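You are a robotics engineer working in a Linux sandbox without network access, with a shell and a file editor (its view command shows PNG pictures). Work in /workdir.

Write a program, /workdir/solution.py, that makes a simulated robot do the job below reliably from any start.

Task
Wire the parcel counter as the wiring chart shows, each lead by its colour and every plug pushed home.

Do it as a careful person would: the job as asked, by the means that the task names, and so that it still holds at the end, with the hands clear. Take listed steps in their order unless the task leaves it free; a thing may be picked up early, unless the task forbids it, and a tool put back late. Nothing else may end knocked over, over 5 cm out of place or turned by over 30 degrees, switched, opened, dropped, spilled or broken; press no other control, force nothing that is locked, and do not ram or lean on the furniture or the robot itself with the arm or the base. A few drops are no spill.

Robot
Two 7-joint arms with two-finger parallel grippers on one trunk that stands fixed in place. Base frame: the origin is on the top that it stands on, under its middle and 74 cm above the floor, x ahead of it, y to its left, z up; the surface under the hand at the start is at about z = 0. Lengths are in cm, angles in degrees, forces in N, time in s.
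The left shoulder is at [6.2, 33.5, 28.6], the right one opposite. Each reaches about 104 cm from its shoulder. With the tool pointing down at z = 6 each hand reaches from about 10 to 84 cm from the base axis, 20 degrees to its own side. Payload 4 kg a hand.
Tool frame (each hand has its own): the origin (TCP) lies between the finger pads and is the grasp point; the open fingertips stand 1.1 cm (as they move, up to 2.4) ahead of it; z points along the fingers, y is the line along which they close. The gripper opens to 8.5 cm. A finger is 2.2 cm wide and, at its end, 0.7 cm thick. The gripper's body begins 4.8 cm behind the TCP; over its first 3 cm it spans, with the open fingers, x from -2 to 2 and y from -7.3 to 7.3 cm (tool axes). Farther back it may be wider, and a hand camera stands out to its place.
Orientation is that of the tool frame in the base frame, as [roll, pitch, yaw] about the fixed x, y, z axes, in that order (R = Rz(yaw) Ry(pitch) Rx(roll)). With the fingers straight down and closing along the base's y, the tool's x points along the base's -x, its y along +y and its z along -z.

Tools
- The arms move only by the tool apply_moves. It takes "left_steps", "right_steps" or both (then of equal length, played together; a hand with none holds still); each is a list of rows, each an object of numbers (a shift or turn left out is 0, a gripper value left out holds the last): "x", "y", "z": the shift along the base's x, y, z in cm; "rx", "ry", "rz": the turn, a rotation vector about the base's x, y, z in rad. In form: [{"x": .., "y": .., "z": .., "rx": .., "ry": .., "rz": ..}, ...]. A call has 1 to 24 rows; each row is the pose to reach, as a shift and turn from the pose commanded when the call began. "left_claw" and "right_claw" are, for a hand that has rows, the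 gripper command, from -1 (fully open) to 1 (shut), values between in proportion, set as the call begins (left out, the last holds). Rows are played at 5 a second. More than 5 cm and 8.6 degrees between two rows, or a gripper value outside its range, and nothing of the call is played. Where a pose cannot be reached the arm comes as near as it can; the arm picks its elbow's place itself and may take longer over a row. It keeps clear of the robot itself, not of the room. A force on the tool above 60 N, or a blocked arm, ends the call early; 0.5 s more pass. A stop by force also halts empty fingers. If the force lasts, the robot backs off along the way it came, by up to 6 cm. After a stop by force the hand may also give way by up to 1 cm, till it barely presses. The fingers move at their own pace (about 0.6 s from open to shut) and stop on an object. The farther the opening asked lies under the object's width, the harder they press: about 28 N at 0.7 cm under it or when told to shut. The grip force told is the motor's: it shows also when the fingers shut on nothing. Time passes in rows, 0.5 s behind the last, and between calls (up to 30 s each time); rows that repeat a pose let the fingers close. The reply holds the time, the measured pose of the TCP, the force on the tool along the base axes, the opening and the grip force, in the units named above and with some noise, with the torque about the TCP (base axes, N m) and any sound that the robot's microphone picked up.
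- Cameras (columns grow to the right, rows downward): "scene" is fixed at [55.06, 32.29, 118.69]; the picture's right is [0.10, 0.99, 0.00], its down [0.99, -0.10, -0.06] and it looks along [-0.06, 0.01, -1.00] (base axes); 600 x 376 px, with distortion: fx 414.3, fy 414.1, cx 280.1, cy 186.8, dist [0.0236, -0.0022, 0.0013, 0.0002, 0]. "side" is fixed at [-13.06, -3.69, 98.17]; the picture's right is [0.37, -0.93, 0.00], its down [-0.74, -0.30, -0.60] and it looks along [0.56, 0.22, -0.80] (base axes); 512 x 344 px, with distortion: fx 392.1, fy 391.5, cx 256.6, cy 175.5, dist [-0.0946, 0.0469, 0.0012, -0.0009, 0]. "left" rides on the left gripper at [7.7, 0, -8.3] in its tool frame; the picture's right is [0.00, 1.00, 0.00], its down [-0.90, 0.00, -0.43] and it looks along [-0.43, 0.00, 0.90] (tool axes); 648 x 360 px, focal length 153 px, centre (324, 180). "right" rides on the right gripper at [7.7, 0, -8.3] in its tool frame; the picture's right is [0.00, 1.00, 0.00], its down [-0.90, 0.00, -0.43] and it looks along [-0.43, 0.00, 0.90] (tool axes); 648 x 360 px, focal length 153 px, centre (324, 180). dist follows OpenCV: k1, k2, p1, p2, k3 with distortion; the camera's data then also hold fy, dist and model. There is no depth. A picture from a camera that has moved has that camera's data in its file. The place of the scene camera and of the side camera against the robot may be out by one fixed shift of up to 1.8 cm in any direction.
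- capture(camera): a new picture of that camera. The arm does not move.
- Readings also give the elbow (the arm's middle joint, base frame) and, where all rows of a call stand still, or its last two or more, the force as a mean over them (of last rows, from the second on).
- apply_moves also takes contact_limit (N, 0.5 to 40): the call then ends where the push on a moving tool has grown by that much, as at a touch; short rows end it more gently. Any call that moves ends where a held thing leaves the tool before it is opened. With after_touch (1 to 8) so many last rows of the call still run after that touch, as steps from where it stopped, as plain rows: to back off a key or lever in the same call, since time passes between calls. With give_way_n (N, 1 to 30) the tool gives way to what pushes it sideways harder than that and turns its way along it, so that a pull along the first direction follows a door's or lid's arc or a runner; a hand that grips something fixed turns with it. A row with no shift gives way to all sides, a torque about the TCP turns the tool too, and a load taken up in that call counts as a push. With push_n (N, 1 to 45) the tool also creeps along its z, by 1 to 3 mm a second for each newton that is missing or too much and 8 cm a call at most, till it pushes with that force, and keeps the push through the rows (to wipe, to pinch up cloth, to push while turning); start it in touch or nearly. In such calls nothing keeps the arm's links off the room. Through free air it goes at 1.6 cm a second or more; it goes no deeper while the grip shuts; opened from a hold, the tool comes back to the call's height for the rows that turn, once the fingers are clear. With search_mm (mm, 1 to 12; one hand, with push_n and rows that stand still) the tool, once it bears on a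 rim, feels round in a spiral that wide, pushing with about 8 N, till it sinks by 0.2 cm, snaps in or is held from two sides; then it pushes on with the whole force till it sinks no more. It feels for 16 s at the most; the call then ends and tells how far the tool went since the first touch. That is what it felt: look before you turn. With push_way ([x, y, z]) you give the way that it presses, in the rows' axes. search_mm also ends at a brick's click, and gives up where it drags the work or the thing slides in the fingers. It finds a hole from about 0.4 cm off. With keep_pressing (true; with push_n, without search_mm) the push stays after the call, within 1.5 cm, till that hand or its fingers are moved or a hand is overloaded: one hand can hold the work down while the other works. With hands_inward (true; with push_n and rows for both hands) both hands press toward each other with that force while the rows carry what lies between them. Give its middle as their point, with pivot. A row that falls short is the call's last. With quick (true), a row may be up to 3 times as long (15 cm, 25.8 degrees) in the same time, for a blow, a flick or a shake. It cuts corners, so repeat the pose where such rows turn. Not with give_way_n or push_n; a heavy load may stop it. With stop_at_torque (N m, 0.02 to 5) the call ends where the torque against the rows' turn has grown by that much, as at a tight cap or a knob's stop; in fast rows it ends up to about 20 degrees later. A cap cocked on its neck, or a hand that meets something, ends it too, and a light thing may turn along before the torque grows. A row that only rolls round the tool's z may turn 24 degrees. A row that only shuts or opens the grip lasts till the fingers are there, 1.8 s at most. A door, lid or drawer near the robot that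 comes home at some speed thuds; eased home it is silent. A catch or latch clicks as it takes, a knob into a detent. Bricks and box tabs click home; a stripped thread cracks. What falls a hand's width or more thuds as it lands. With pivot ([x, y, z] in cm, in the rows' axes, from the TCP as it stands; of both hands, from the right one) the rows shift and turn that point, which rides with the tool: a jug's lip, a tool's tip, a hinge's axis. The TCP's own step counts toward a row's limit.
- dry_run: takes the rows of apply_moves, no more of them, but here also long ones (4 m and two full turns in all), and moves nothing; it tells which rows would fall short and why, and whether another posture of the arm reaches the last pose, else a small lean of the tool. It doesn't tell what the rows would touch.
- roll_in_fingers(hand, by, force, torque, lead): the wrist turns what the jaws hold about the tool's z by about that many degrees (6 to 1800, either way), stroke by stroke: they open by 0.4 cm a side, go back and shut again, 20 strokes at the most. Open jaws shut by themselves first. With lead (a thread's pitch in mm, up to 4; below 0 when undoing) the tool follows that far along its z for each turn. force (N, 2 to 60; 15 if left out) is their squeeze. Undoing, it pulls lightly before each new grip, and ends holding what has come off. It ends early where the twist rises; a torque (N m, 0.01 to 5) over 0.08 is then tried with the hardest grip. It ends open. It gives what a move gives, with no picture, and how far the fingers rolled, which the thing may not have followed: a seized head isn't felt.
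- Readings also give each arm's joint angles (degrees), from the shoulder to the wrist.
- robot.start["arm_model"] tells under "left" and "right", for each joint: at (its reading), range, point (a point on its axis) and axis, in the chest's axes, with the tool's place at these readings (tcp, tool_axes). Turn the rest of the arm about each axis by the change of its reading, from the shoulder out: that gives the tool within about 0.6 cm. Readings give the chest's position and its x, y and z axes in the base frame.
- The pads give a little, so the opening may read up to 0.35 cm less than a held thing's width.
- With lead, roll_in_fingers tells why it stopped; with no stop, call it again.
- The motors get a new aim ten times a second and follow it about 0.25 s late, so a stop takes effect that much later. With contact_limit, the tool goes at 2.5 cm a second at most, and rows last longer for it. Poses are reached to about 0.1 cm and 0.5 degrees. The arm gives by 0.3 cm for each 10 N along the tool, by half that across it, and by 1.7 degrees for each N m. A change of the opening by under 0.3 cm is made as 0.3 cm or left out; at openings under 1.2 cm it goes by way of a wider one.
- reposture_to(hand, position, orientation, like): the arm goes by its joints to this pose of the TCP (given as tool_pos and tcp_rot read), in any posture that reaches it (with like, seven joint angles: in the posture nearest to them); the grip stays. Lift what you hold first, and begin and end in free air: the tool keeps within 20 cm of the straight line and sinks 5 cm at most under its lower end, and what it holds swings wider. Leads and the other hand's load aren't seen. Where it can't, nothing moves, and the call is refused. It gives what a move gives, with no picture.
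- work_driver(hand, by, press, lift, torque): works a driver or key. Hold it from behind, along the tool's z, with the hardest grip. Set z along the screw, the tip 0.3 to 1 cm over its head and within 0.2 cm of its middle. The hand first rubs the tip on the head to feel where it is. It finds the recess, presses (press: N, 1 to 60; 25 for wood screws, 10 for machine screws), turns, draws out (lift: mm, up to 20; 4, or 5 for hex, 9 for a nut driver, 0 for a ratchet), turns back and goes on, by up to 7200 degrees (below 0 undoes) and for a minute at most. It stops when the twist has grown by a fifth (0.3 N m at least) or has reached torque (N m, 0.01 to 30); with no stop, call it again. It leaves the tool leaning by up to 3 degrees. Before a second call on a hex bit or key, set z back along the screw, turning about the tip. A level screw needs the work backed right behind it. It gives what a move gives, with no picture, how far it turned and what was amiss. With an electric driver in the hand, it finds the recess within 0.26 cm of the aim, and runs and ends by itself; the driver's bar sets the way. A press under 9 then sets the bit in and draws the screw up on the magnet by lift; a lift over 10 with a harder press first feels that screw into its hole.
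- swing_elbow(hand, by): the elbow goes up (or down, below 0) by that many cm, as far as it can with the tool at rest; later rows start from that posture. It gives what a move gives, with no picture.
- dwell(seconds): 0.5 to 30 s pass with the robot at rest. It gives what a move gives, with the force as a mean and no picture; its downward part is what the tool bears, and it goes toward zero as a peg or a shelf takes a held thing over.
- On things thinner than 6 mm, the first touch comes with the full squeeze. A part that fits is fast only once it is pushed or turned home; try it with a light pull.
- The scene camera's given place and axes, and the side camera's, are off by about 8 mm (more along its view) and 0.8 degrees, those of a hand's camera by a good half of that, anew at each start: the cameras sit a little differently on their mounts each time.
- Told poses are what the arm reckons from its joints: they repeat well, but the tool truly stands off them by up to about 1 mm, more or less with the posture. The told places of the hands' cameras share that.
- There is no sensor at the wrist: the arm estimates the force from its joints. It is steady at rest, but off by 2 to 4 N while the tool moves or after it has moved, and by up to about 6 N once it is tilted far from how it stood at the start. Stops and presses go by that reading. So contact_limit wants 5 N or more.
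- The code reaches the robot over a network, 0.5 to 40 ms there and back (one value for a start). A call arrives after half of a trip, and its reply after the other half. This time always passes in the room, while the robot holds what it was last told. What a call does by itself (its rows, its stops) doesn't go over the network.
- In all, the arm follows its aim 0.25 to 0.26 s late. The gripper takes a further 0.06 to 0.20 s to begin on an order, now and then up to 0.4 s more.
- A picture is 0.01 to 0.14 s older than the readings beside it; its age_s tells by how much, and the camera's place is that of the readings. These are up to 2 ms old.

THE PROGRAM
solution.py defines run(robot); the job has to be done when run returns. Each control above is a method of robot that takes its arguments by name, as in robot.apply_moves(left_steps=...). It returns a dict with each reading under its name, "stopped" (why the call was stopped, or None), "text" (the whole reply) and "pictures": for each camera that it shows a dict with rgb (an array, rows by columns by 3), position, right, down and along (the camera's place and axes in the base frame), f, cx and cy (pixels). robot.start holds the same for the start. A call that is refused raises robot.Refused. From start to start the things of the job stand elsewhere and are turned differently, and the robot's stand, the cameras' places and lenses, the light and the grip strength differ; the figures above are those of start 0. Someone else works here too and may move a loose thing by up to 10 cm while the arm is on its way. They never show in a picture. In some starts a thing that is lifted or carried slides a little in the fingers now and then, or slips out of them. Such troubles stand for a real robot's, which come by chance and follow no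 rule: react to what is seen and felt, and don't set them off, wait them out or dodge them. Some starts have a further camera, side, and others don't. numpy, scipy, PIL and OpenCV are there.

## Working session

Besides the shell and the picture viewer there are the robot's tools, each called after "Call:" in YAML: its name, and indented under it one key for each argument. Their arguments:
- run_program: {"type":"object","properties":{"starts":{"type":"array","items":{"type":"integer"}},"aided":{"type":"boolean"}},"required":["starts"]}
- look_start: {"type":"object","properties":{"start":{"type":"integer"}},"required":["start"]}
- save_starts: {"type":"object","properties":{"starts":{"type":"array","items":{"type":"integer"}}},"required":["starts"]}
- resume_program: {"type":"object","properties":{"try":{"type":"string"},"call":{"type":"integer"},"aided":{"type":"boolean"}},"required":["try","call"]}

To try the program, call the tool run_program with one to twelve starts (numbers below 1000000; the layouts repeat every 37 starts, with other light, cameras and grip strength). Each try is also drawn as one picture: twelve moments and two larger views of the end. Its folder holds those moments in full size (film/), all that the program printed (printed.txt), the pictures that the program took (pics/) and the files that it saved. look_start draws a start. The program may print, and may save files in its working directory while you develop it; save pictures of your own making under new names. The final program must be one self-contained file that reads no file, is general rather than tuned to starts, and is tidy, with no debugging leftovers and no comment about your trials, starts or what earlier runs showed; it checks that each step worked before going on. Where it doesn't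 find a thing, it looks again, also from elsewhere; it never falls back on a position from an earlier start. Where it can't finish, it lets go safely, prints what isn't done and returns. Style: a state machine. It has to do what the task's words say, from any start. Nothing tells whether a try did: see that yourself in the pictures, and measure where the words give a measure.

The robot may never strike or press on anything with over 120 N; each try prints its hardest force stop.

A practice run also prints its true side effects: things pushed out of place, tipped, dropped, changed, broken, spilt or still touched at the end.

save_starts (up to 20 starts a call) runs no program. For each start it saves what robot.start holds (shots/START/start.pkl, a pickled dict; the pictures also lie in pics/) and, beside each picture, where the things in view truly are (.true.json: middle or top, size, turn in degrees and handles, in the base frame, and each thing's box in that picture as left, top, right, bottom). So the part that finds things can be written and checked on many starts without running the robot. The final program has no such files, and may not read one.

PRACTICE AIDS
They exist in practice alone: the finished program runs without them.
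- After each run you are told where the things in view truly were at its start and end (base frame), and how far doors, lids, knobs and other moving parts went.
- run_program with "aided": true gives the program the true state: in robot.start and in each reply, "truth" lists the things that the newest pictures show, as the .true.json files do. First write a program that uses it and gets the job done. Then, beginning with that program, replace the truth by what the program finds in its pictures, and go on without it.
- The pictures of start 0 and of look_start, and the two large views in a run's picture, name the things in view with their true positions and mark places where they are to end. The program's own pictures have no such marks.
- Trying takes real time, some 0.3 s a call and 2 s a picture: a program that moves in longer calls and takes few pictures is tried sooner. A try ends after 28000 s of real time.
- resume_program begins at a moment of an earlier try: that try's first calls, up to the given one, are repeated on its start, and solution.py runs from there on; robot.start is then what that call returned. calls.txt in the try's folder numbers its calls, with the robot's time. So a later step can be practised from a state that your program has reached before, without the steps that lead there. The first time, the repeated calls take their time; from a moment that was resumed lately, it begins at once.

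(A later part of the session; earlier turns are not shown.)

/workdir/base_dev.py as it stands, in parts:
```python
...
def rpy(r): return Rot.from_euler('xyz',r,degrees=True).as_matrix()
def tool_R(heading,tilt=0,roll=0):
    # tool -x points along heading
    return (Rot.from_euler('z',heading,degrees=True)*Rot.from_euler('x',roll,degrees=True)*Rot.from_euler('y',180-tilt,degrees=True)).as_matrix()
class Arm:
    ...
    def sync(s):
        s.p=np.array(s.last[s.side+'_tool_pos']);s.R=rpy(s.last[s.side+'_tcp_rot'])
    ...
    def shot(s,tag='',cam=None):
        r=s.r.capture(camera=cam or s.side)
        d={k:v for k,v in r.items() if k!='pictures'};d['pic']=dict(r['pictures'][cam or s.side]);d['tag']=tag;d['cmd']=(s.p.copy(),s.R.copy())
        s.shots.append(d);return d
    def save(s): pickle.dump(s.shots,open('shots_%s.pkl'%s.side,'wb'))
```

```bash
cd /workdir; ls runs/003_start0 runs/003_start0/pics; head -c 1800 runs/003_start0/printed.txt; head -5 runs/003_start0/calls.txt | cut -c1-300; cat > vw.py <<'E'
import cv2,numpy as np,pickle
def grid(ims,n,path,g=1.0):
    h=max(i.shape[0] for i in ims);w=max(i.shape[1] for i in ims)
    out=np.zeros((h*((len(ims)+n-1)//n),w*n,3),np.uint8)
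    for k,i in enumerate(ims):
        if i.ndim==2:i=np.dstack([i]*3)
        out[k//n*h:k//n*h+i.shape[0],k%n*w:k%n*w+i.shape[1]]=np.clip(i.astype(float)*g,0,255)
    cv2.imwrite(path,out[:,:,::-1])
def crop(im,x,y,w,h,k): return cv2.resize(im[y:y+h,x:x+w],None,fx=k,fy=k,interpolation=cv2.INTER_CUBIC)
def gam(im,g=.6): return (255*(im/255.)**g).astype(np.uint8)
E
python3 -c "
from vw import *
S=pickle.load(open('runs/003_start0/shots_left.pkl','rb'))
grid([s['pic']['rgb'] for s in S[:8]],2,'v/a.png',1.4)"
```

```text
runs/003_start0:
calls.txt
film
film.png
pics
printed.txt
shots_left.pkl
solution.py

runs/003_start0/pics:
000_left.json
000_left.png
000_right.json
000_right.png
000_scene.json
000_scene.png
000_side.json
000_side.png
002_left.json
002_left.png
004_left.json
004_left.png
007_left.json
007_left.png
009_left.json
009_left.png
011_left.json
011_left.png
013_left.json
013_left.png
016_left.json
016_left.png
018_left.json
018_left.png
020_left.json
020_left.png
024_left.json
024_left.png
026_left.json
026_left.png
029_left.json
029_left.png
031_left.json
031_left.png
t: 1.9
left_tool_pos: [48.01, 30.95, 35.02]
left_tcp_rot: [179.8, 0.0, 134.9]
left_contact_force: [0.3, -0.7, 0.6]
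left_moment: [-0.05, 0.28, 0.0]
left_finger_gap: 8.53
left_finger_force: 0.1
left_joint angles: [31.6, 16.5, 40.0, 82.3, -10.4, 84.8, -126.8]
left_elbow: [16.88, 27.1, 68.81]
right_tool_pos: [37.37, -33.53, 24.4]
right_tcp_rot: [-180.0, 0.0, -179.9]
right_contact_force: [-0.8, -0.4, -0.3]
right_moment: [0.05, -0.13, -0.01]
right_finger_gap: 8.53
right_finger_force: 0.0
right_joint angles: [-118.2, -33.4, -82.0, 112.1, -34.2, 75.9, -132.7]
right_elbow: [16.2, -11.62, 63.4]
left joints allow a turn about the tool's z of: [320.0, -90.0]
chest position: [0.01, -0.0, 28.57]
chest axes: [[1.0, -0.0001, 0.0], [0.0001, 1.0, 0.0], [0.0, 0.0, 1.0]] [] dict_keys(['stopped', 'text', 't', 'left_tool_pos', 'left_tcp_rot', 'left_contact_force', 'left_moment', 'left_finger_gap', 'left_finger_force', 'left_joint angles', 'left_elbow', 'right_tool_pos', 'right_tcp_rot', 'right_contact_force', 'right_moment', 'right_finger_gap', 'right_finger_force', 'right_joint angles', 'right_elbow', "left joints allow a turn about the tool's z of", 'chest position', 'chest axes', 'truth', 'pictures']) 0.7882857322692871
taken 0.5049405097961426 [{'name': 'yellow lead', 'centre': [58.1, 58.8, 0.4], 'corners': [[56.9, 65.1, 0.2], [51.8, 58.1, 0.6], [63.1, 51.4, 0.6], [66.6, 55.8, 0.6]], 'top_z': 0.7}, {'name': 'yellow plug', 'centre': [68.2, 54.6, 0.6], 'size': [1.8, 1.2, 4.5], 'yaw': -125.0, 'tilt': 90, 'foot_top_z': [0.0, 1.2]}, {'name': 'yellow plug', 'centre': [64.7, 50.2, 0.6], 'size': [1.8, 1.2, 4.5], 'yaw': -128.0, 'tilt': 90, 'foot_top_z': [0.0, 1.2]}, {'name': 'red lead', 'centre': [51.8, 51.6, 0.3], 'corners': [[50.5, 57.9, 0.2], [45.5, 50.3, 0.2], [54.5, 43.1, 0.7], [57.8, 52.4, 1 1.9 s apply_moves
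2 1.9 s capture
3 4.1 s apply_moves
4 4.1 s capture
5 6.2 s apply_moves
```

View /workdir/v/a.png

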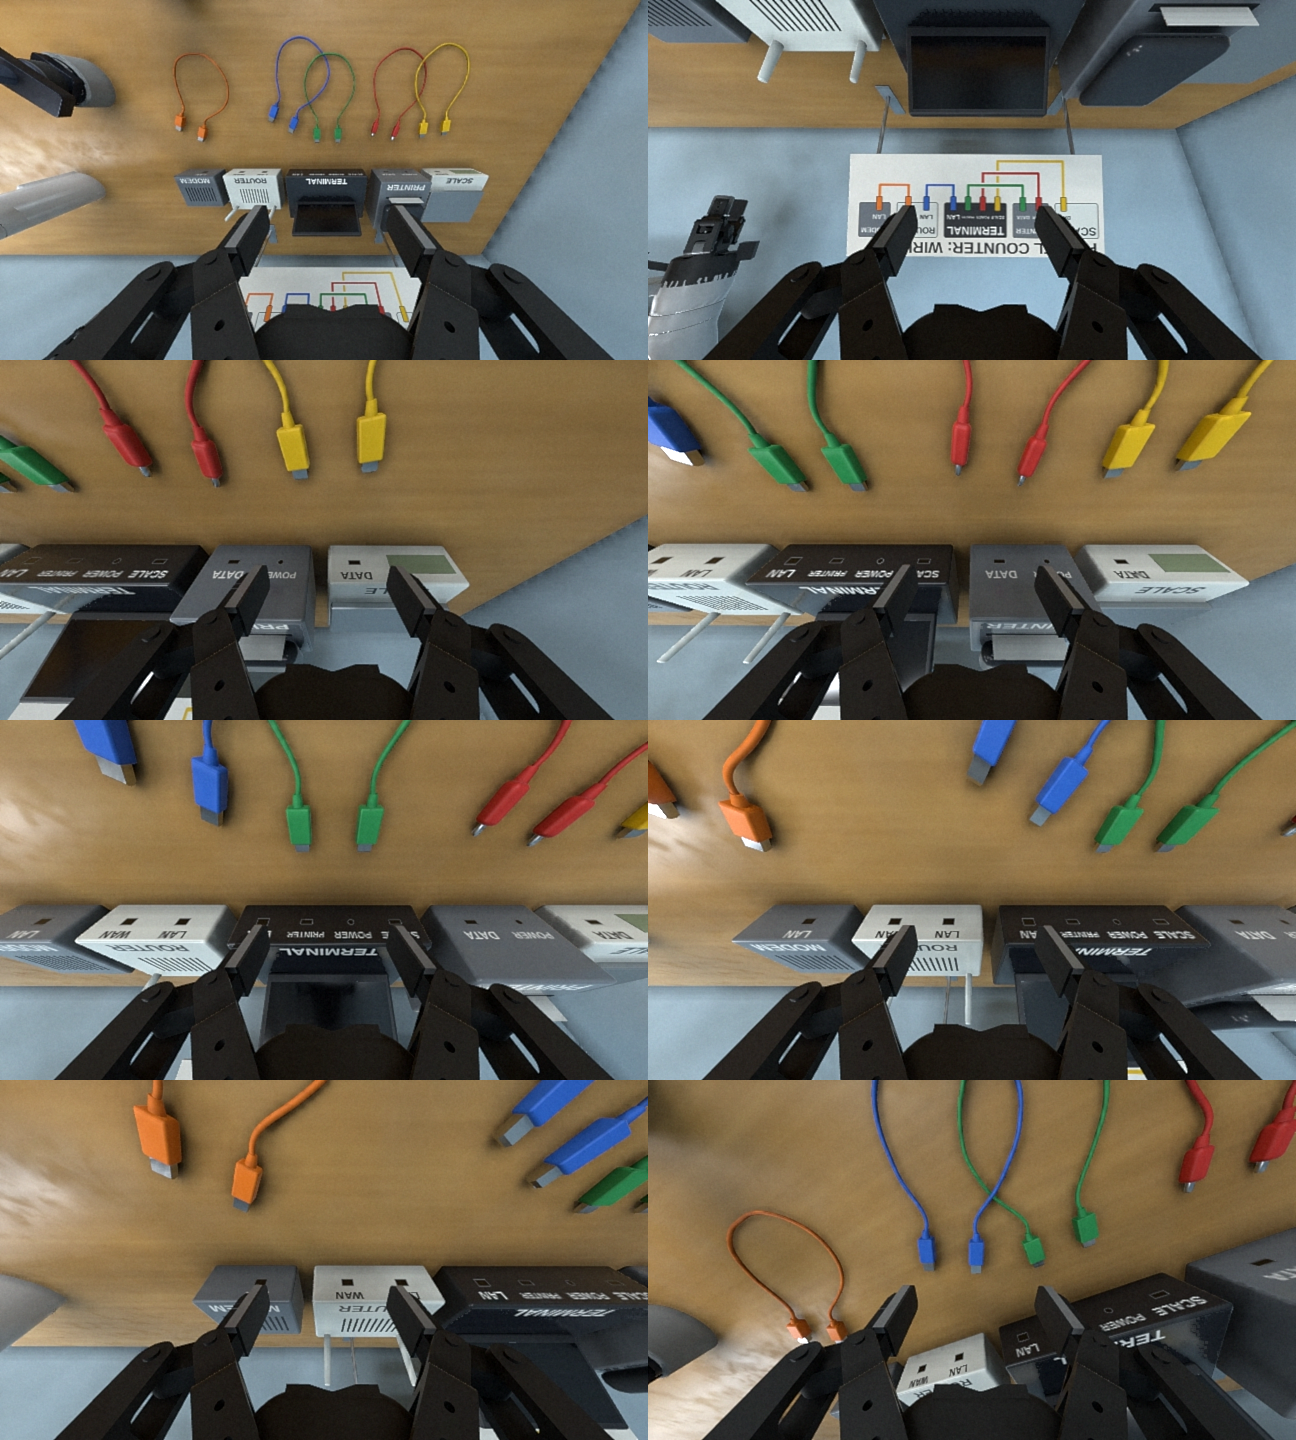

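```bash
cd /workdir; python3 -c "
from vw import *
S=pickle.load(open('runs/003_start0/shots_left.pkl','rb'))
I=[s['pic']['rgb'] for s in S]
grid([gam(crop(I[4],230,175,200,60,6))[::-1,::-1],gam(crop(I[2],210,175,200,60,6))[::-1,::-1],gam(crop(I[6],220,175,200,60,6))[::-1,::-1],gam(crop(I[4],180,20,400,120,3))],1,'v/a.png',1.1)
for s in S[:4]: print(s['left_tool_pos'],s['left_tcp_rot'],{k:v for k,v in s['pic'].items() if k!='rgb'})
"
```

```text
Traceback (most recent call last):
  File "<string>", line 6, in <module>
    for s in S[:4]: print(s['left_tool_pos'],s['left_tcp_rot'],{k:v for k,v in s['pic'].items() if k!='rgb'})
                          ~^^^^^^^^^^^^^^^^^
KeyError: 'left_tool_pos'
```

View /workdir/v/a.png

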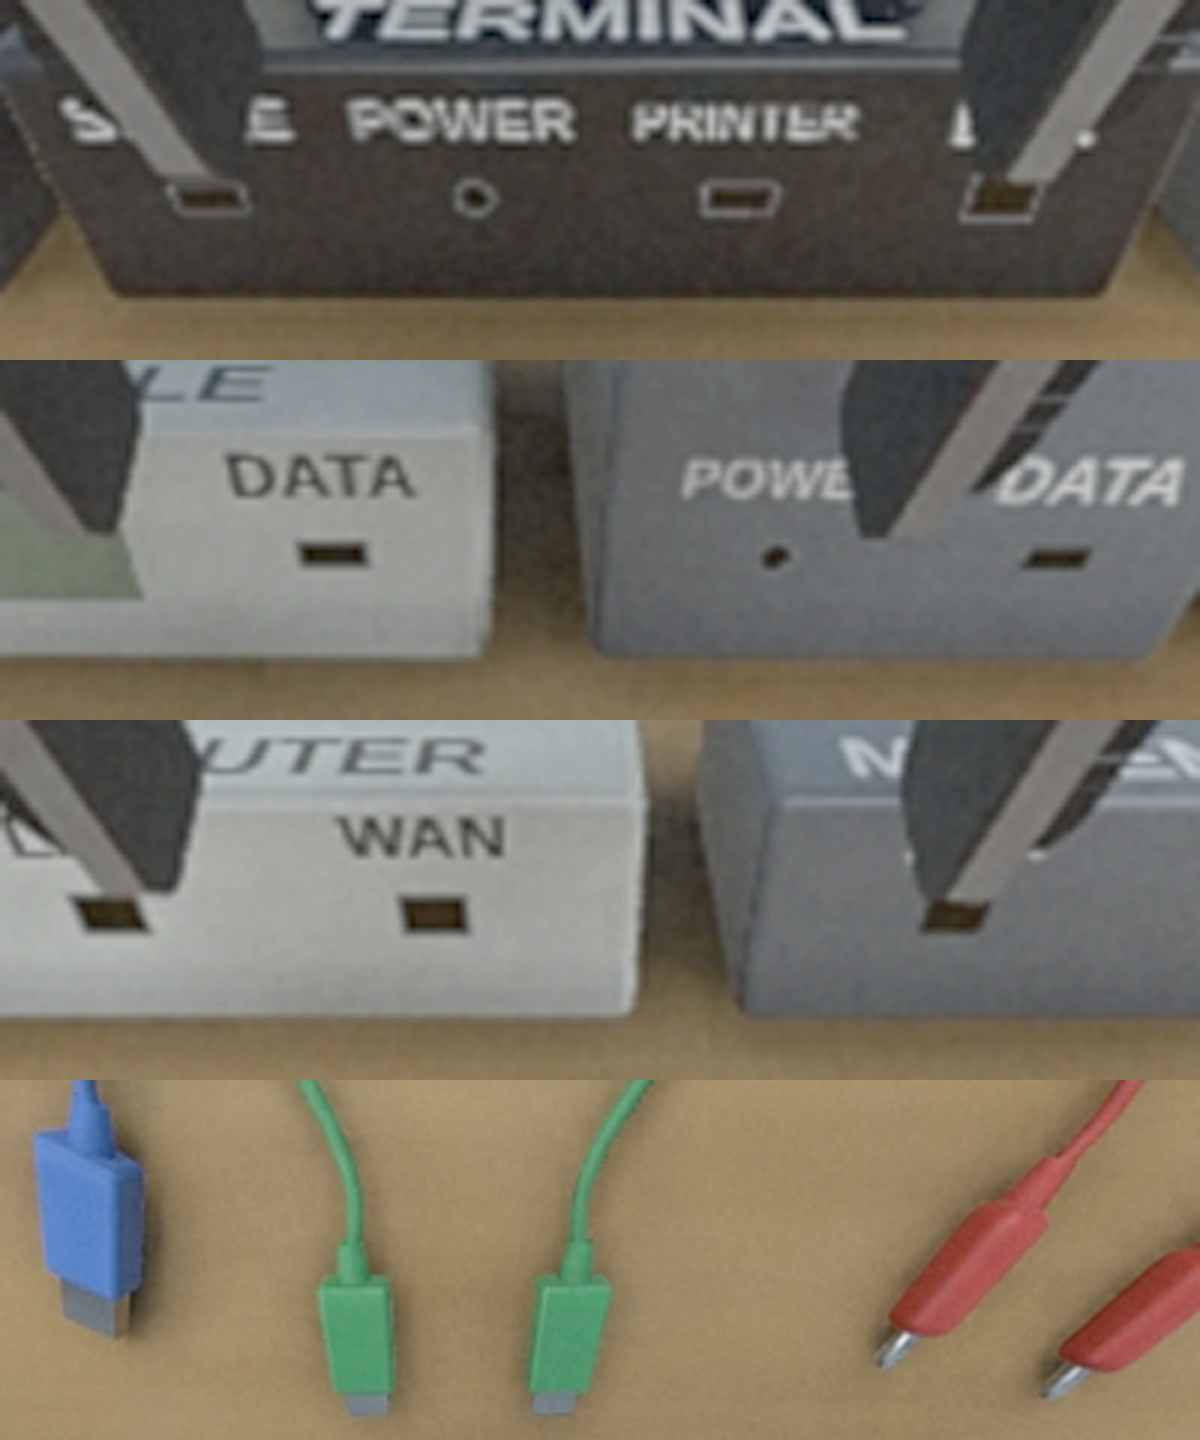

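```bash
cd /workdir; cat > t1.py <<'E'
from vw import *
from base_dev import rpy,Rot
np.set_printoptions(precision=3,suppress=True)
ims=[]
for s in range(6):
    d=pickle.load(open(f'shots/{s}/start.pkl','rb'))
    for h in ('left','right'):
        p=d['pictures'][h];R=rpy(d[h+'_tcp_rot'])
        C=np.c_[p['right'],p['down'],p['along']]
        print(s,h,R.T@(p['position']-d[h+'_tool_pos']),Rot.from_matrix(R.T@C).as_euler('zyx',degrees=True))
    ims.append(gam(crop(d['pictures']['right']['rgb'],200,190,250,150,2)))
grid(ims,3,'v/a.png')
E
python3 t1.py
```

```text
0 left [ 7.746 -0.002 -8.174] [ 89.951 -25.417  -0.069]
0 right [ 7.61   0.043 -8.39 ] [ 89.977 -25.497  -0.01 ]
1 left [ 7.66   0.063 -8.2  ] [ 89.941 -25.468  -0.091]
1 right [ 7.705 -0.09  -8.343] [ 89.873 -25.481  -0.08 ]
2 left [ 7.67  0.06 -8.2 ] [ 89.937 -25.545  -0.063]
2 right [ 7.716 -0.077 -8.383] [ 89.991 -25.494  -0.028]
3 left [ 7.686 -0.053 -8.203] [ 90.081 -25.419   0.053]
3 right [ 7.725  0.046 -8.383] [ 89.974 -25.389   0.058]
4 left [ 7.48  0.06 -7.88] [ 90.089 -25.481  -0.007]
4 right [ 7.77  -0.064 -8.36 ] [ 90.072 -25.563   0.039]
5 left [ 7.716 -0.036 -8.174] [ 89.978 -25.494   0.032]
5 right [ 7.64  0.11 -8.39] [ 89.975 -25.517  -0.021]
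```

View /workdir/v/a.png

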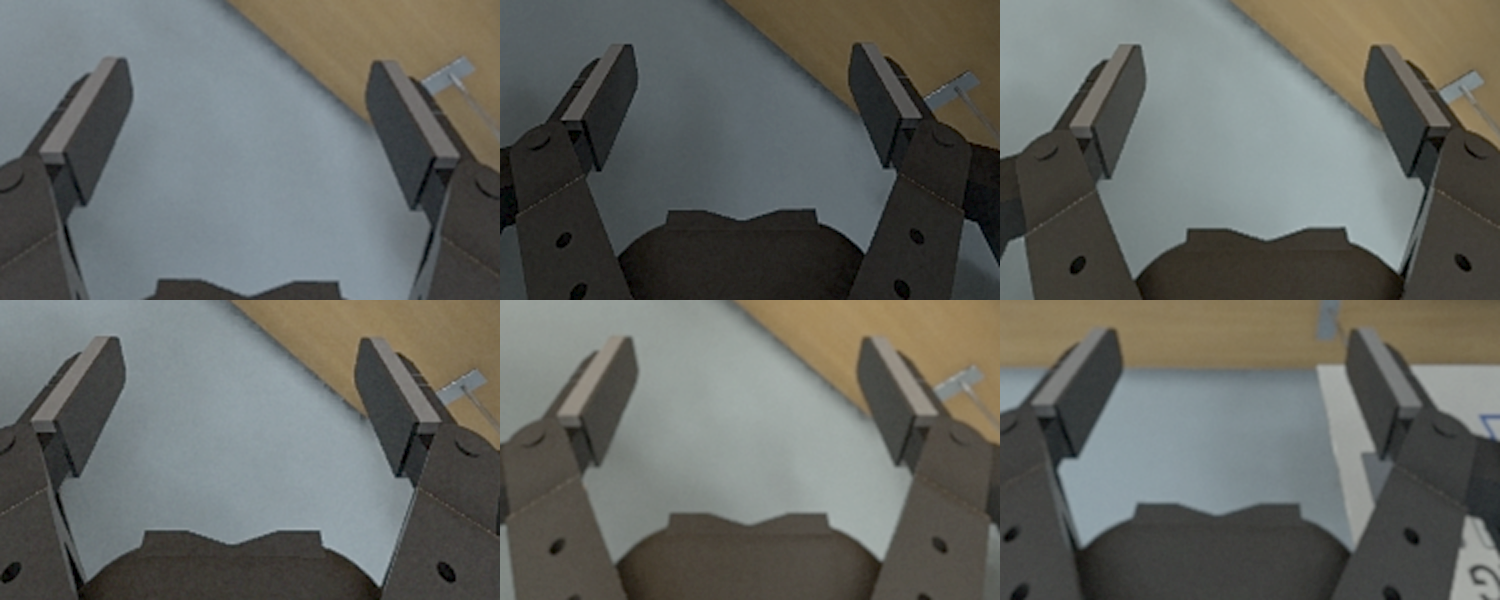

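```bash
cd /workdir; cat > geo.py <<'E'
import numpy as np, cv2, pickle
from scipy.spatial.transform import Rotation as Rot
from scipy.optimize import least_squares
np.set_printoptions(precision=3,suppress=True,linewidth=170)
class View:
    def __init__(s,pic,mount=np.zeros(6)):
        s.rgb=np.asarray(pic['rgb']);s.pic=pic
        A=Rot.from_matrix(np.c_[pic['right'],pic['down'],pic['along']]).as_matrix()
        s.pos=np.asarray(pic['position'],float)+A@mount[:3];s.R=A@Rot.from_rotvec(mount[3:]).as_matrix()
        s.f=np.array([pic['f'],pic.get('fy',pic['f'])]);s.c=np.array([pic['cx'],pic['cy']])-OFF;s.dist=pic.get('dist')
    def project(s,P):
        q=(np.asarray(P,float)-s.pos)@s.R
        z=np.maximum(q[...,2:],1e-3);x=q[...,:2]/z
        if s.dist is not None:
            r2=np.minimum((x**2).sum(-1,keepdims=True),1.5);x=x*(1+s.dist[0]*r2+s.dist[1]*r2**2)
        return x*s.f+s.c
    def ray(s,px):
        x=(np.asarray(px,float)-s.c)/s.f;d=np.concatenate([x,np.ones_like(x[...,:1])],-1)@s.R.T
        return d/np.linalg.norm(d,axis=-1,keepdims=True)
    def hit(s,px,z=0,n=(0,0,1)):
        d=s.ray(px);n=np.array(n,float);return s.pos+d*((z-s.pos@n)/(d@n))[...,None]
    def sample(s,P,im=None,inter=cv2.INTER_LINEAR):
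        m=np.clip(s.project(P),-50,5000).astype(np.float32)
        return cv2.remap(s.rgb if im is None else im,m[...,0],m[...,1],inter)
OFF=0.5
def tri(views,pxs):
    A=0;b=0
    for v,p in zip(views,pxs):
        d=v.ray(p);M=np.eye(3)-np.outer(d,d);A=A+M;b=b+M@v.pos
    return np.linalg.solve(A,b)
def feats(pic):
    g=cv2.cvtColor(pic['rgb'],cv2.COLOR_RGB2GRAY)
    g=(255*np.sqrt(g/255.)).astype(np.uint8)
    m=np.full(g.shape,255,np.uint8);cv2.fillPoly(m,[np.array([[40,360],[130,250],[240,198],[285,198],[285,280],[363,280],[363,198],[408,198],[518,250],[608,360]])],0)
    k,d=cv2.SIFT_create(contrastThreshold=.015,enable_precise_upscale=True).detectAndCompute(g,m)
    return np.array([p.pt for p in k]),d
def matches(pics):
    F=[feats(p) for p in pics];out=[]
    for i in range(len(pics)):
        for j in range(i):
            m=[a for a,b in cv2.BFMatcher().knnMatch(F[i][1],F[j][1],k=2) if a.distance<.75*b.distance]
            if m: out.append((i,j,F[i][0][[a.queryIdx for a in m]],F[j][0][[a.trainIdx for a in m]]))
    return out
def resid(mount,pics,M):
    V=[View(p,mount[:6]) for p in pics];r=[]
    if len(mount)>6:
        for v in V: v.f=v.f+mount[6];v.c=v.c+mount[7:9]
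    for i,j,a,b in M:
        da,db=V[i].ray(a),V[j].ray(b);t=V[j].pos-V[i].pos
        na,nb=np.cross(t,da),np.cross(t,db)
        r.append(153*(na*db).sum(1)/np.sqrt((na**2).sum(1)+(nb**2).sum(1)))
    return np.concatenate(r)
def calib(pics,M=None,n=6):
    M=M or matches(pics);x=np.zeros(n)
    for sc in (3,1,.3):
        x=least_squares(resid,x,args=(pics,M),loss='cauchy',f_scale=sc,x_scale=[1,1,1,.03,.03,.03,1,1,1][:n]).x
    r=resid(x,pics,M)
    return x,(abs(r)<.7).sum(),len(r),np.median(abs(r[abs(r)<1.5]))
E
python3 -c "
from geo import *
S=pickle.load(open('runs/003_start0/shots_left.pkl','rb'))
P=[s['pic'] for s in S]
M=matches(P)
print(calib(P,M));print(calib(P,M,9))
"
```

```text
(array([-0.119,  0.477,  0.742,  0.002, -0.007, -0.004]), np.int64(423), 1800, np.float64(0.24781463553613686))
(array([-0.552,  8.402, -4.031, -0.203, -0.041, -0.009, 27.777, -9.13 , 64.789]), np.int64(325), 1800, np.float64(0.35630754356426897))
```

```bash
cd /workdir; cat > t2.py <<'E'
from geo import *
from vw import *
S=pickle.load(open('runs/003_start0/shots_left.pkl','rb'))
m=np.array([-0.119,  0.477,  0.742,  0.002, -0.007, -0.004])
V=[View(s['pic'],m) for s in S]
px=lambda x0,y0,x,y:(x0+(1200-x)/6-.5,y0+(360-y)/6-.5)
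a=V[4].hit(px(230,175,118,297));b=V[4].hit(px(230,175,1105,296));print(a,b)
c=V[2].hit(px(210,175,480,657-360));d=V[6].hit(px(220,175,745,1017-720));print(c,d,np.degrees(np.arctan2(*(c-d)[1::-1])))
O=(a+b)/2;u=(c-d)/np.linalg.norm(c-d);n=np.array([u[1],-u[0],0]);Z=np.array([0,0,1.])
print(O,u)
ims=[]
def ticks(im,xs,k):
    for i,x in enumerate(xs):
        if abs(x/2-round(x/2))<1e-4: cv2.line(im,(i,0),(i,6),(255,0,0));cv2.putText(im,'%d'%round(x),(i-8,18),0,.35,(255,255,0))
    for j in range(0,im.shape[0],k):cv2.line(im,(0,j),(8,j),(255,0,0))
    return im
k=20
xs=np.arange(40*k,-38*k,-1)/k
for i in (2,3,5,6):
    U,H=np.meshgrid(xs,np.arange(10*k,-1*k,-1)/k)
    ims.append(ticks(gam(V[i].sample(O+U[...,None]*u+H[...,None]*Z)),xs,k))
U,H=np.meshgrid(xs,np.arange(18*k,-4*k,-1)/k)
ims.append(ticks(gam(V[0].sample(O+U[...,None]*u+H[...,None]*n+5*Z)),xs,k))
cv2.imwrite('v/a.png',np.vstack(ims)[:,:,::-1])
E
python3 t2.py
```

```text
[62.828 32.039  0.   ] [47.374 16.446  0.   ]
[74.944 44.305  0.   ] [33.708  2.861  0.   ] 45.14401411085398
[55.101 24.242  0.   ] [0.705 0.709 0.   ]
```

View /workdir/v/a.png

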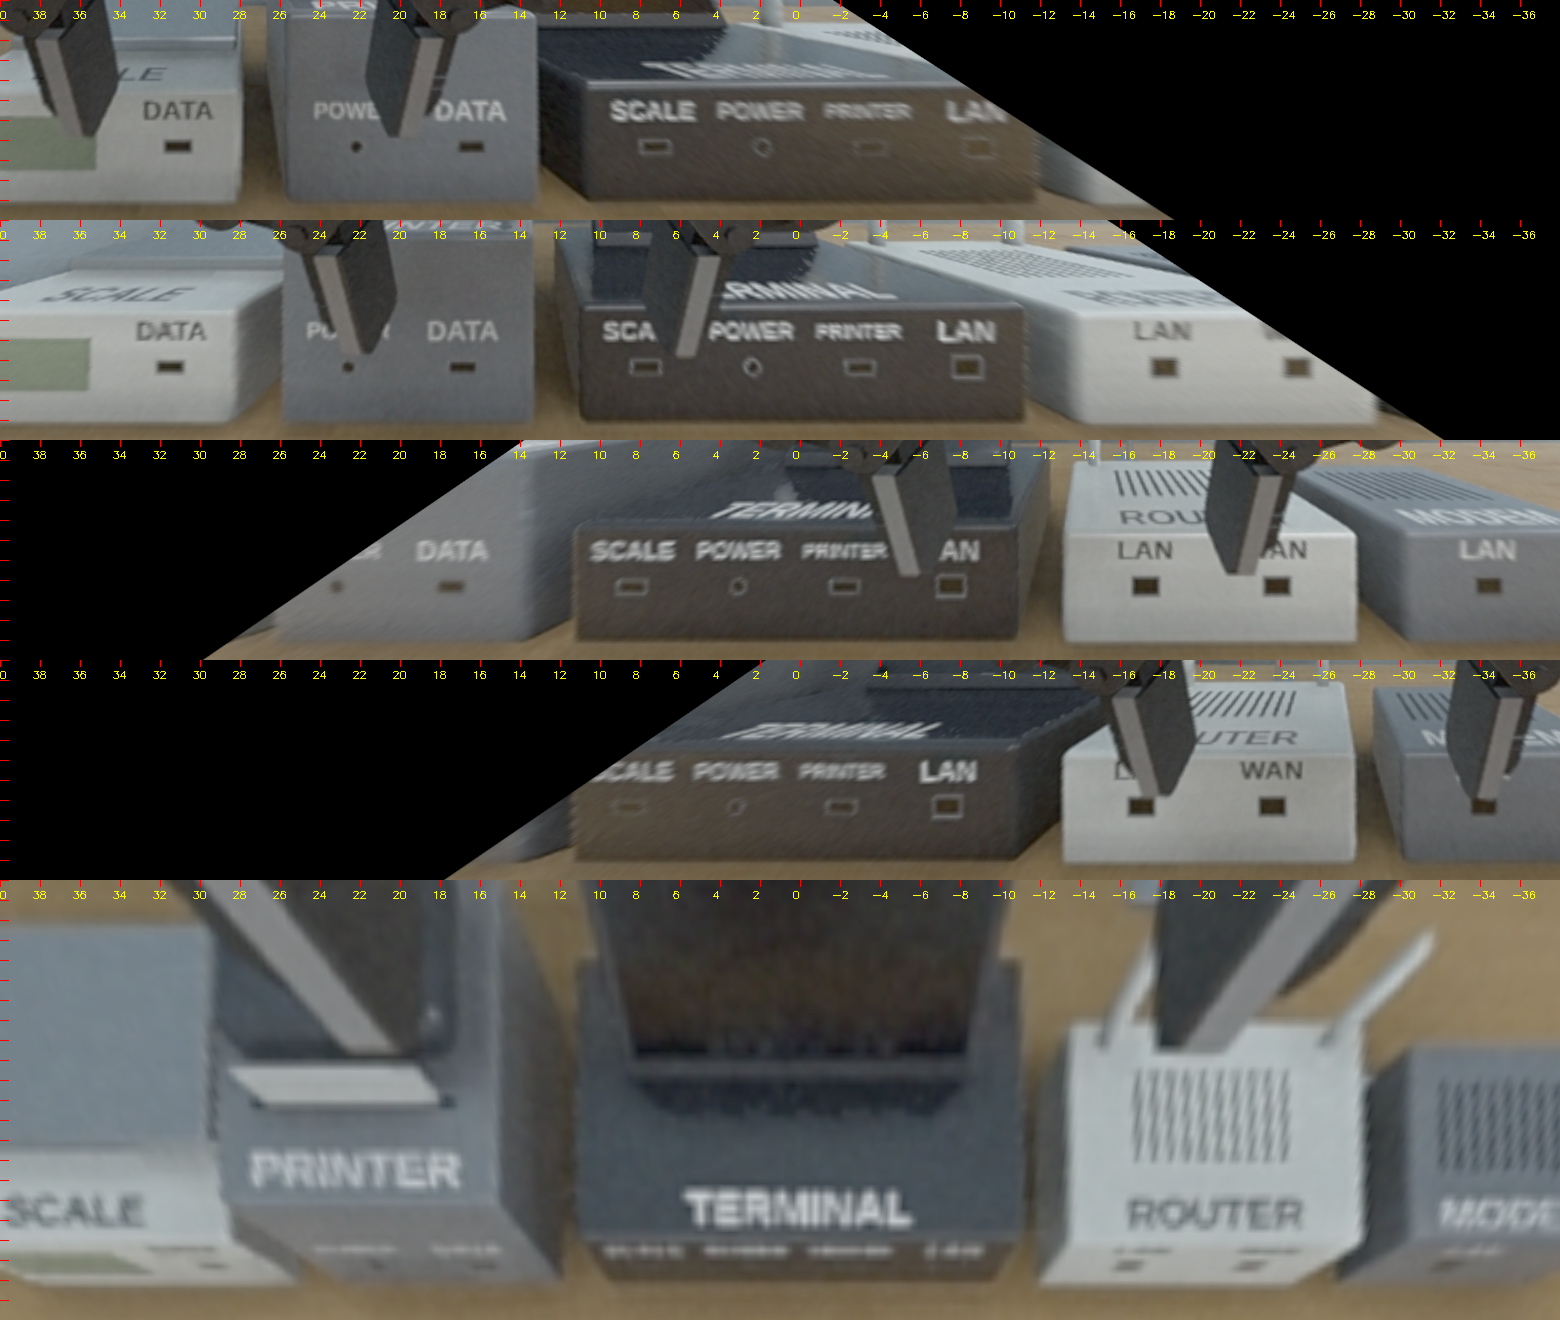

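```bash
cd /workdir; cat > rowfind.py <<'E'
from geo import *
from vw import *
import time
def ramp(x,a,b): return np.clip((x-a)/(b-a),0,1)
# shade, height, u0,u1,n0,n1
PARTS=[('white',5.5,29,42,0,5),('grey',9.5,14,25,0,5),('black',5.5,-10,10,1,13),('white',5.5,-27,-14,1,10),('grey',5.5,-39,-31,1,9),
 ('wood',0,0,42,-16,-2),('wood',0,-42,0,-16,-2),('wood',0,-52,-44,0,12),('wood',0,48,56,0,12),('wood',0,-40,-14,17,23)]
def shades(rgb):
    im=cv2.GaussianBlur(rgb.astype(np.float32),(0,0),1)+2
    r,g,b=im[...,0],im[...,1],im[...,2]
    warm=np.log(r/b)
    wood=ramp(warm,.25,.5)*ramp(np.log(r/g),.0,.12)*ramp(np.log(r/g),.7,.5)
    lum=np.log(im.mean(2));ref=np.median(lum[wood>.5]) if (wood>.5).any() else np.median(lum)
    lum=lum-ref
    plain=ramp(warm,.35,.15)
    return dict(wood=wood,white=plain*ramp(lum,.1,.5),grey=plain*ramp(lum,-.7,-.4)*ramp(lum,.6,.3),black=plain*ramp(lum,-.2,-.6))
def find_row(views):
    X,Y=np.meshgrid(np.arange(-80,181.),np.arange(-160,161.))
    maps={}
    SH=[shades(v.rgb) for v in views]
    for sh,h,*_ in PARTS:
        if (sh,h) in maps: continue
        P=np.dstack([X,Y,np.full_like(X,h)])
        num=sum(v.sample(P,s[sh]) for v,s in zip(views,SH));den=sum(v.sample(P,np.ones(v.rgb.shape[:2],np.float32)) for v in views)
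        maps[sh,h]=(num+.05)/(den+.3)
    res=[]
    g=np.arange(-150,151.)
    for hd in range(-180,180,3):
        a=np.radians(hd);n=np.array([np.cos(a),np.sin(a)]);u=np.array([-n[1],n[0]])
        N,U=np.meshgrid(g,g)
        mx=(N*n[0]+U*u[0]+80).astype(np.float32);my=(N*n[1]+U*u[1]+160).astype(np.float32)
        T={k:cv2.remap(m,mx,my,cv2.INTER_LINEAR) for k,m in maps.items()}
        sc=0
        for sh,h,u0,u1,n0,n1 in PARTS:
            m=cv2.blur(T[sh,h],(n1-n0+1,u1-u0+1),anchor=(0,0))
            sc=sc+np.log(np.roll(m,(-u0,-n0),(0,1))+.05)*(.5 if sh=='wood' else 1)
        i,j=np.unravel_index(np.argmax(sc),sc.shape)
        res.append((float(np.exp(sc[i,j]/7.5)),hd,g[j]*n+g[i]*u))
    res.sort(key=lambda r:-r[0])
    return res[0],[r for r in res if abs(r[1]-res[0][1])>20][0]
if __name__=='__main__':
  for s in range(37):
    d=pickle.load(open(f'shots/{s}/start.pkl','rb'));t=time.time()
    a,b=find_row([View(p) for k,p in d['pictures'].items() if k!='side'])
    print(s,'%.2f'%a[0],a[1],a[2].round(0),'| %.2f'%b[0],b[1],end=' ;; ' if s%3<2 else '\n')
  print(time.time()-t)
E
python3 rowfind.py
```

```text
0 0.75 -45 [54. 25.] | 0.45 9 ;; 1 0.75 -42 [58. 29.] | 0.45 135 ;; 2 0.75 -42 [57. 28.] | 0.48 129
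3 0.76 -45 [59. 29.] | 0.45 129 ;; 4 0.72 -45 [57. 29.] | 0.46 135 ;; 5 0.74 0 [ 41. -19.] | 0.48 -180
6 0.64 -42 [55. 23.] | 0.47 15 ;; 7 0.77 -45 [58. 30.] | 0.46 129 ;; 8 0.76 -45 [54. 25.] | 0.48 18
9 0.74 -42 [57. 28.] | 0.44 138 ;; 10 0.70 -45 [51. 21.] | 0.42 138 ;; 11 0.71 -45 [57. 29.] | 0.43 135
12 0.72 -45 [57. 29.] | 0.46 132 ;; 13 0.69 -42 [54. 25.] | 0.44 135 ;; 14 0.72 -42 [50. 22.] | 0.43 -9
15 0.78 0 [41.  1.] | 0.46 -132 ;; 16 0.78 -45 [57. 29.] | 0.47 132 ;; 17 0.73 -42 [53. 25.] | 0.47 132
18 0.65 -42 [44. 14.] | 0.43 162 ;; 19 0.72 -45 [59. 29.] | 0.42 -24 ;; 20 0.77 -45 [62. 32.] | 0.46 129
21 0.76 -45 [50. 21.] | 0.44 129 ;; 22 0.72 -45 [54. 25.] | 0.44 135 ;; 23 0.77 -45 [61. 33.] | 0.45 135
24 0.69 -45 [55. 25.] | 0.42 -12 ;; 25 0.72 -45 [59. 28.] | 0.45 129 ;; 26 0.74 -45 [58. 28.] | 0.46 132
27 0.73 -42 [56. 29.] | 0.44 126 ;; 28 0.75 -42 [57. 28.] | 0.46 132 ;; 29 0.78 -45 [59. 29.] | 0.48 132
30 0.75 -45 [58. 28.] | 0.45 135 ;; 31 0.79 -45 [59. 29.] | 0.51 132 ;; 32 0.72 -42 [57. 28.] | 0.45 135
33 0.76 -45 [59. 28.] | 0.46 129 ;; 34 0.75 0 [41.  1.] | 0.50 171 ;; 35 0.65 -45 [58. 28.] | 0.47 -24
36 0.74 0 [41.  1.] | 0.48 -36 ;; 0.790147066116333
```

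```bash
cd /workdir; mk(){ cat base_dev.py geo.py; sed -e '/^from geo/d;/^from vw/d;/^if __name__/,$d' rowfind.py; }; sed -i "s/d\['tag'\]=tag;/d['tag']=tag;d['read']={k:v for k,v in s.last.items() if k not in ('pictures','truth','arm_model')};/" base_dev.py; mk > head_dev.py; cat head_dev.py > solution.py; cat >> solution.py <<'E'
def run(robot):
    (sc,H,o),_=find_row([View(p) for p in robot.start['pictures'].values()])
    a=Arm(robot,'left')
    n=np.array([np.cos(np.radians(H)),np.sin(np.radians(H)),0]);u=np.array([-n[1],n[0],0]);Z=np.array([0,0,1.]);O=np.r_[o,0]
    pickle.dump((H,O),open('row.pkl','wb'))
    front=abs(H)<20
    if front:
        b=Arm(robot,'right');b.go([35,-55,35],tool_R(0))
    u0=(22-O[1] if front else 0)
    def go(p,R,tag,**k):
        r=a.go(p,R,hold=2,**k);a.shot(tag)
        e=np.linalg.norm(np.array(r['left_tool_pos'])-p)
        if e>.2: print(tag,'short',e,r['text'][-200:]);a.sync()
    go(O+u*u0-n*10+Z*33,tool_R(H),'over')
    go(O+u*(u0*.5)+n*10+Z*36,tool_R(H,45),'chart')
    a.go(O+u*u0-n*8+Z*30,tool_R(H,10))
    for du,dn,z,h,t,ro in [(0,-6,18,0,0,0),(8,-8,18,-40,0,0),(0,-6,19,0,0,25),(0,-3,19,0,32,0),(0,-6,19,0,0,-25),(-8,-8,18,40,0,0),(0,-12,18,0,-15,0),(5,-7,24,30,10,0),(-5,-7,15,-30,10,0)]:
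        go(O+u*(u0+du)+n*dn+Z*z,tool_R(H+h,t,ro),'cal')
    for su in (31,22,16.5,8,2.7,-2.7,-8,-17.3,-23.7,-34.3):
        p=O+u*su-n*6+Z*7.5
        if p[1]<-15: continue
        go(p,tool_R(H,20),'sock')
    seen=[t for t in a.shots[0]['truth'] if 'plug' in t['name']][::-1]
    for t in seen:
        if t['centre'][1]<-15: continue
        go(np.r_[t['centre'][:2],8],tool_R(t['yaw']+90),'plug',claw=-1)
    go(O+u*u0-n*22+Z*14,tool_R(H,-15),'open',claw=-1)
    go(O+u*u0-n*22+Z*14,tool_R(H,-15),'shut',claw=.6)
    go(O+u*u0-n*22+Z*14,tool_R(H,-15),'shut',claw=.6)
    a.save()
E
```

```text
(no output)
```

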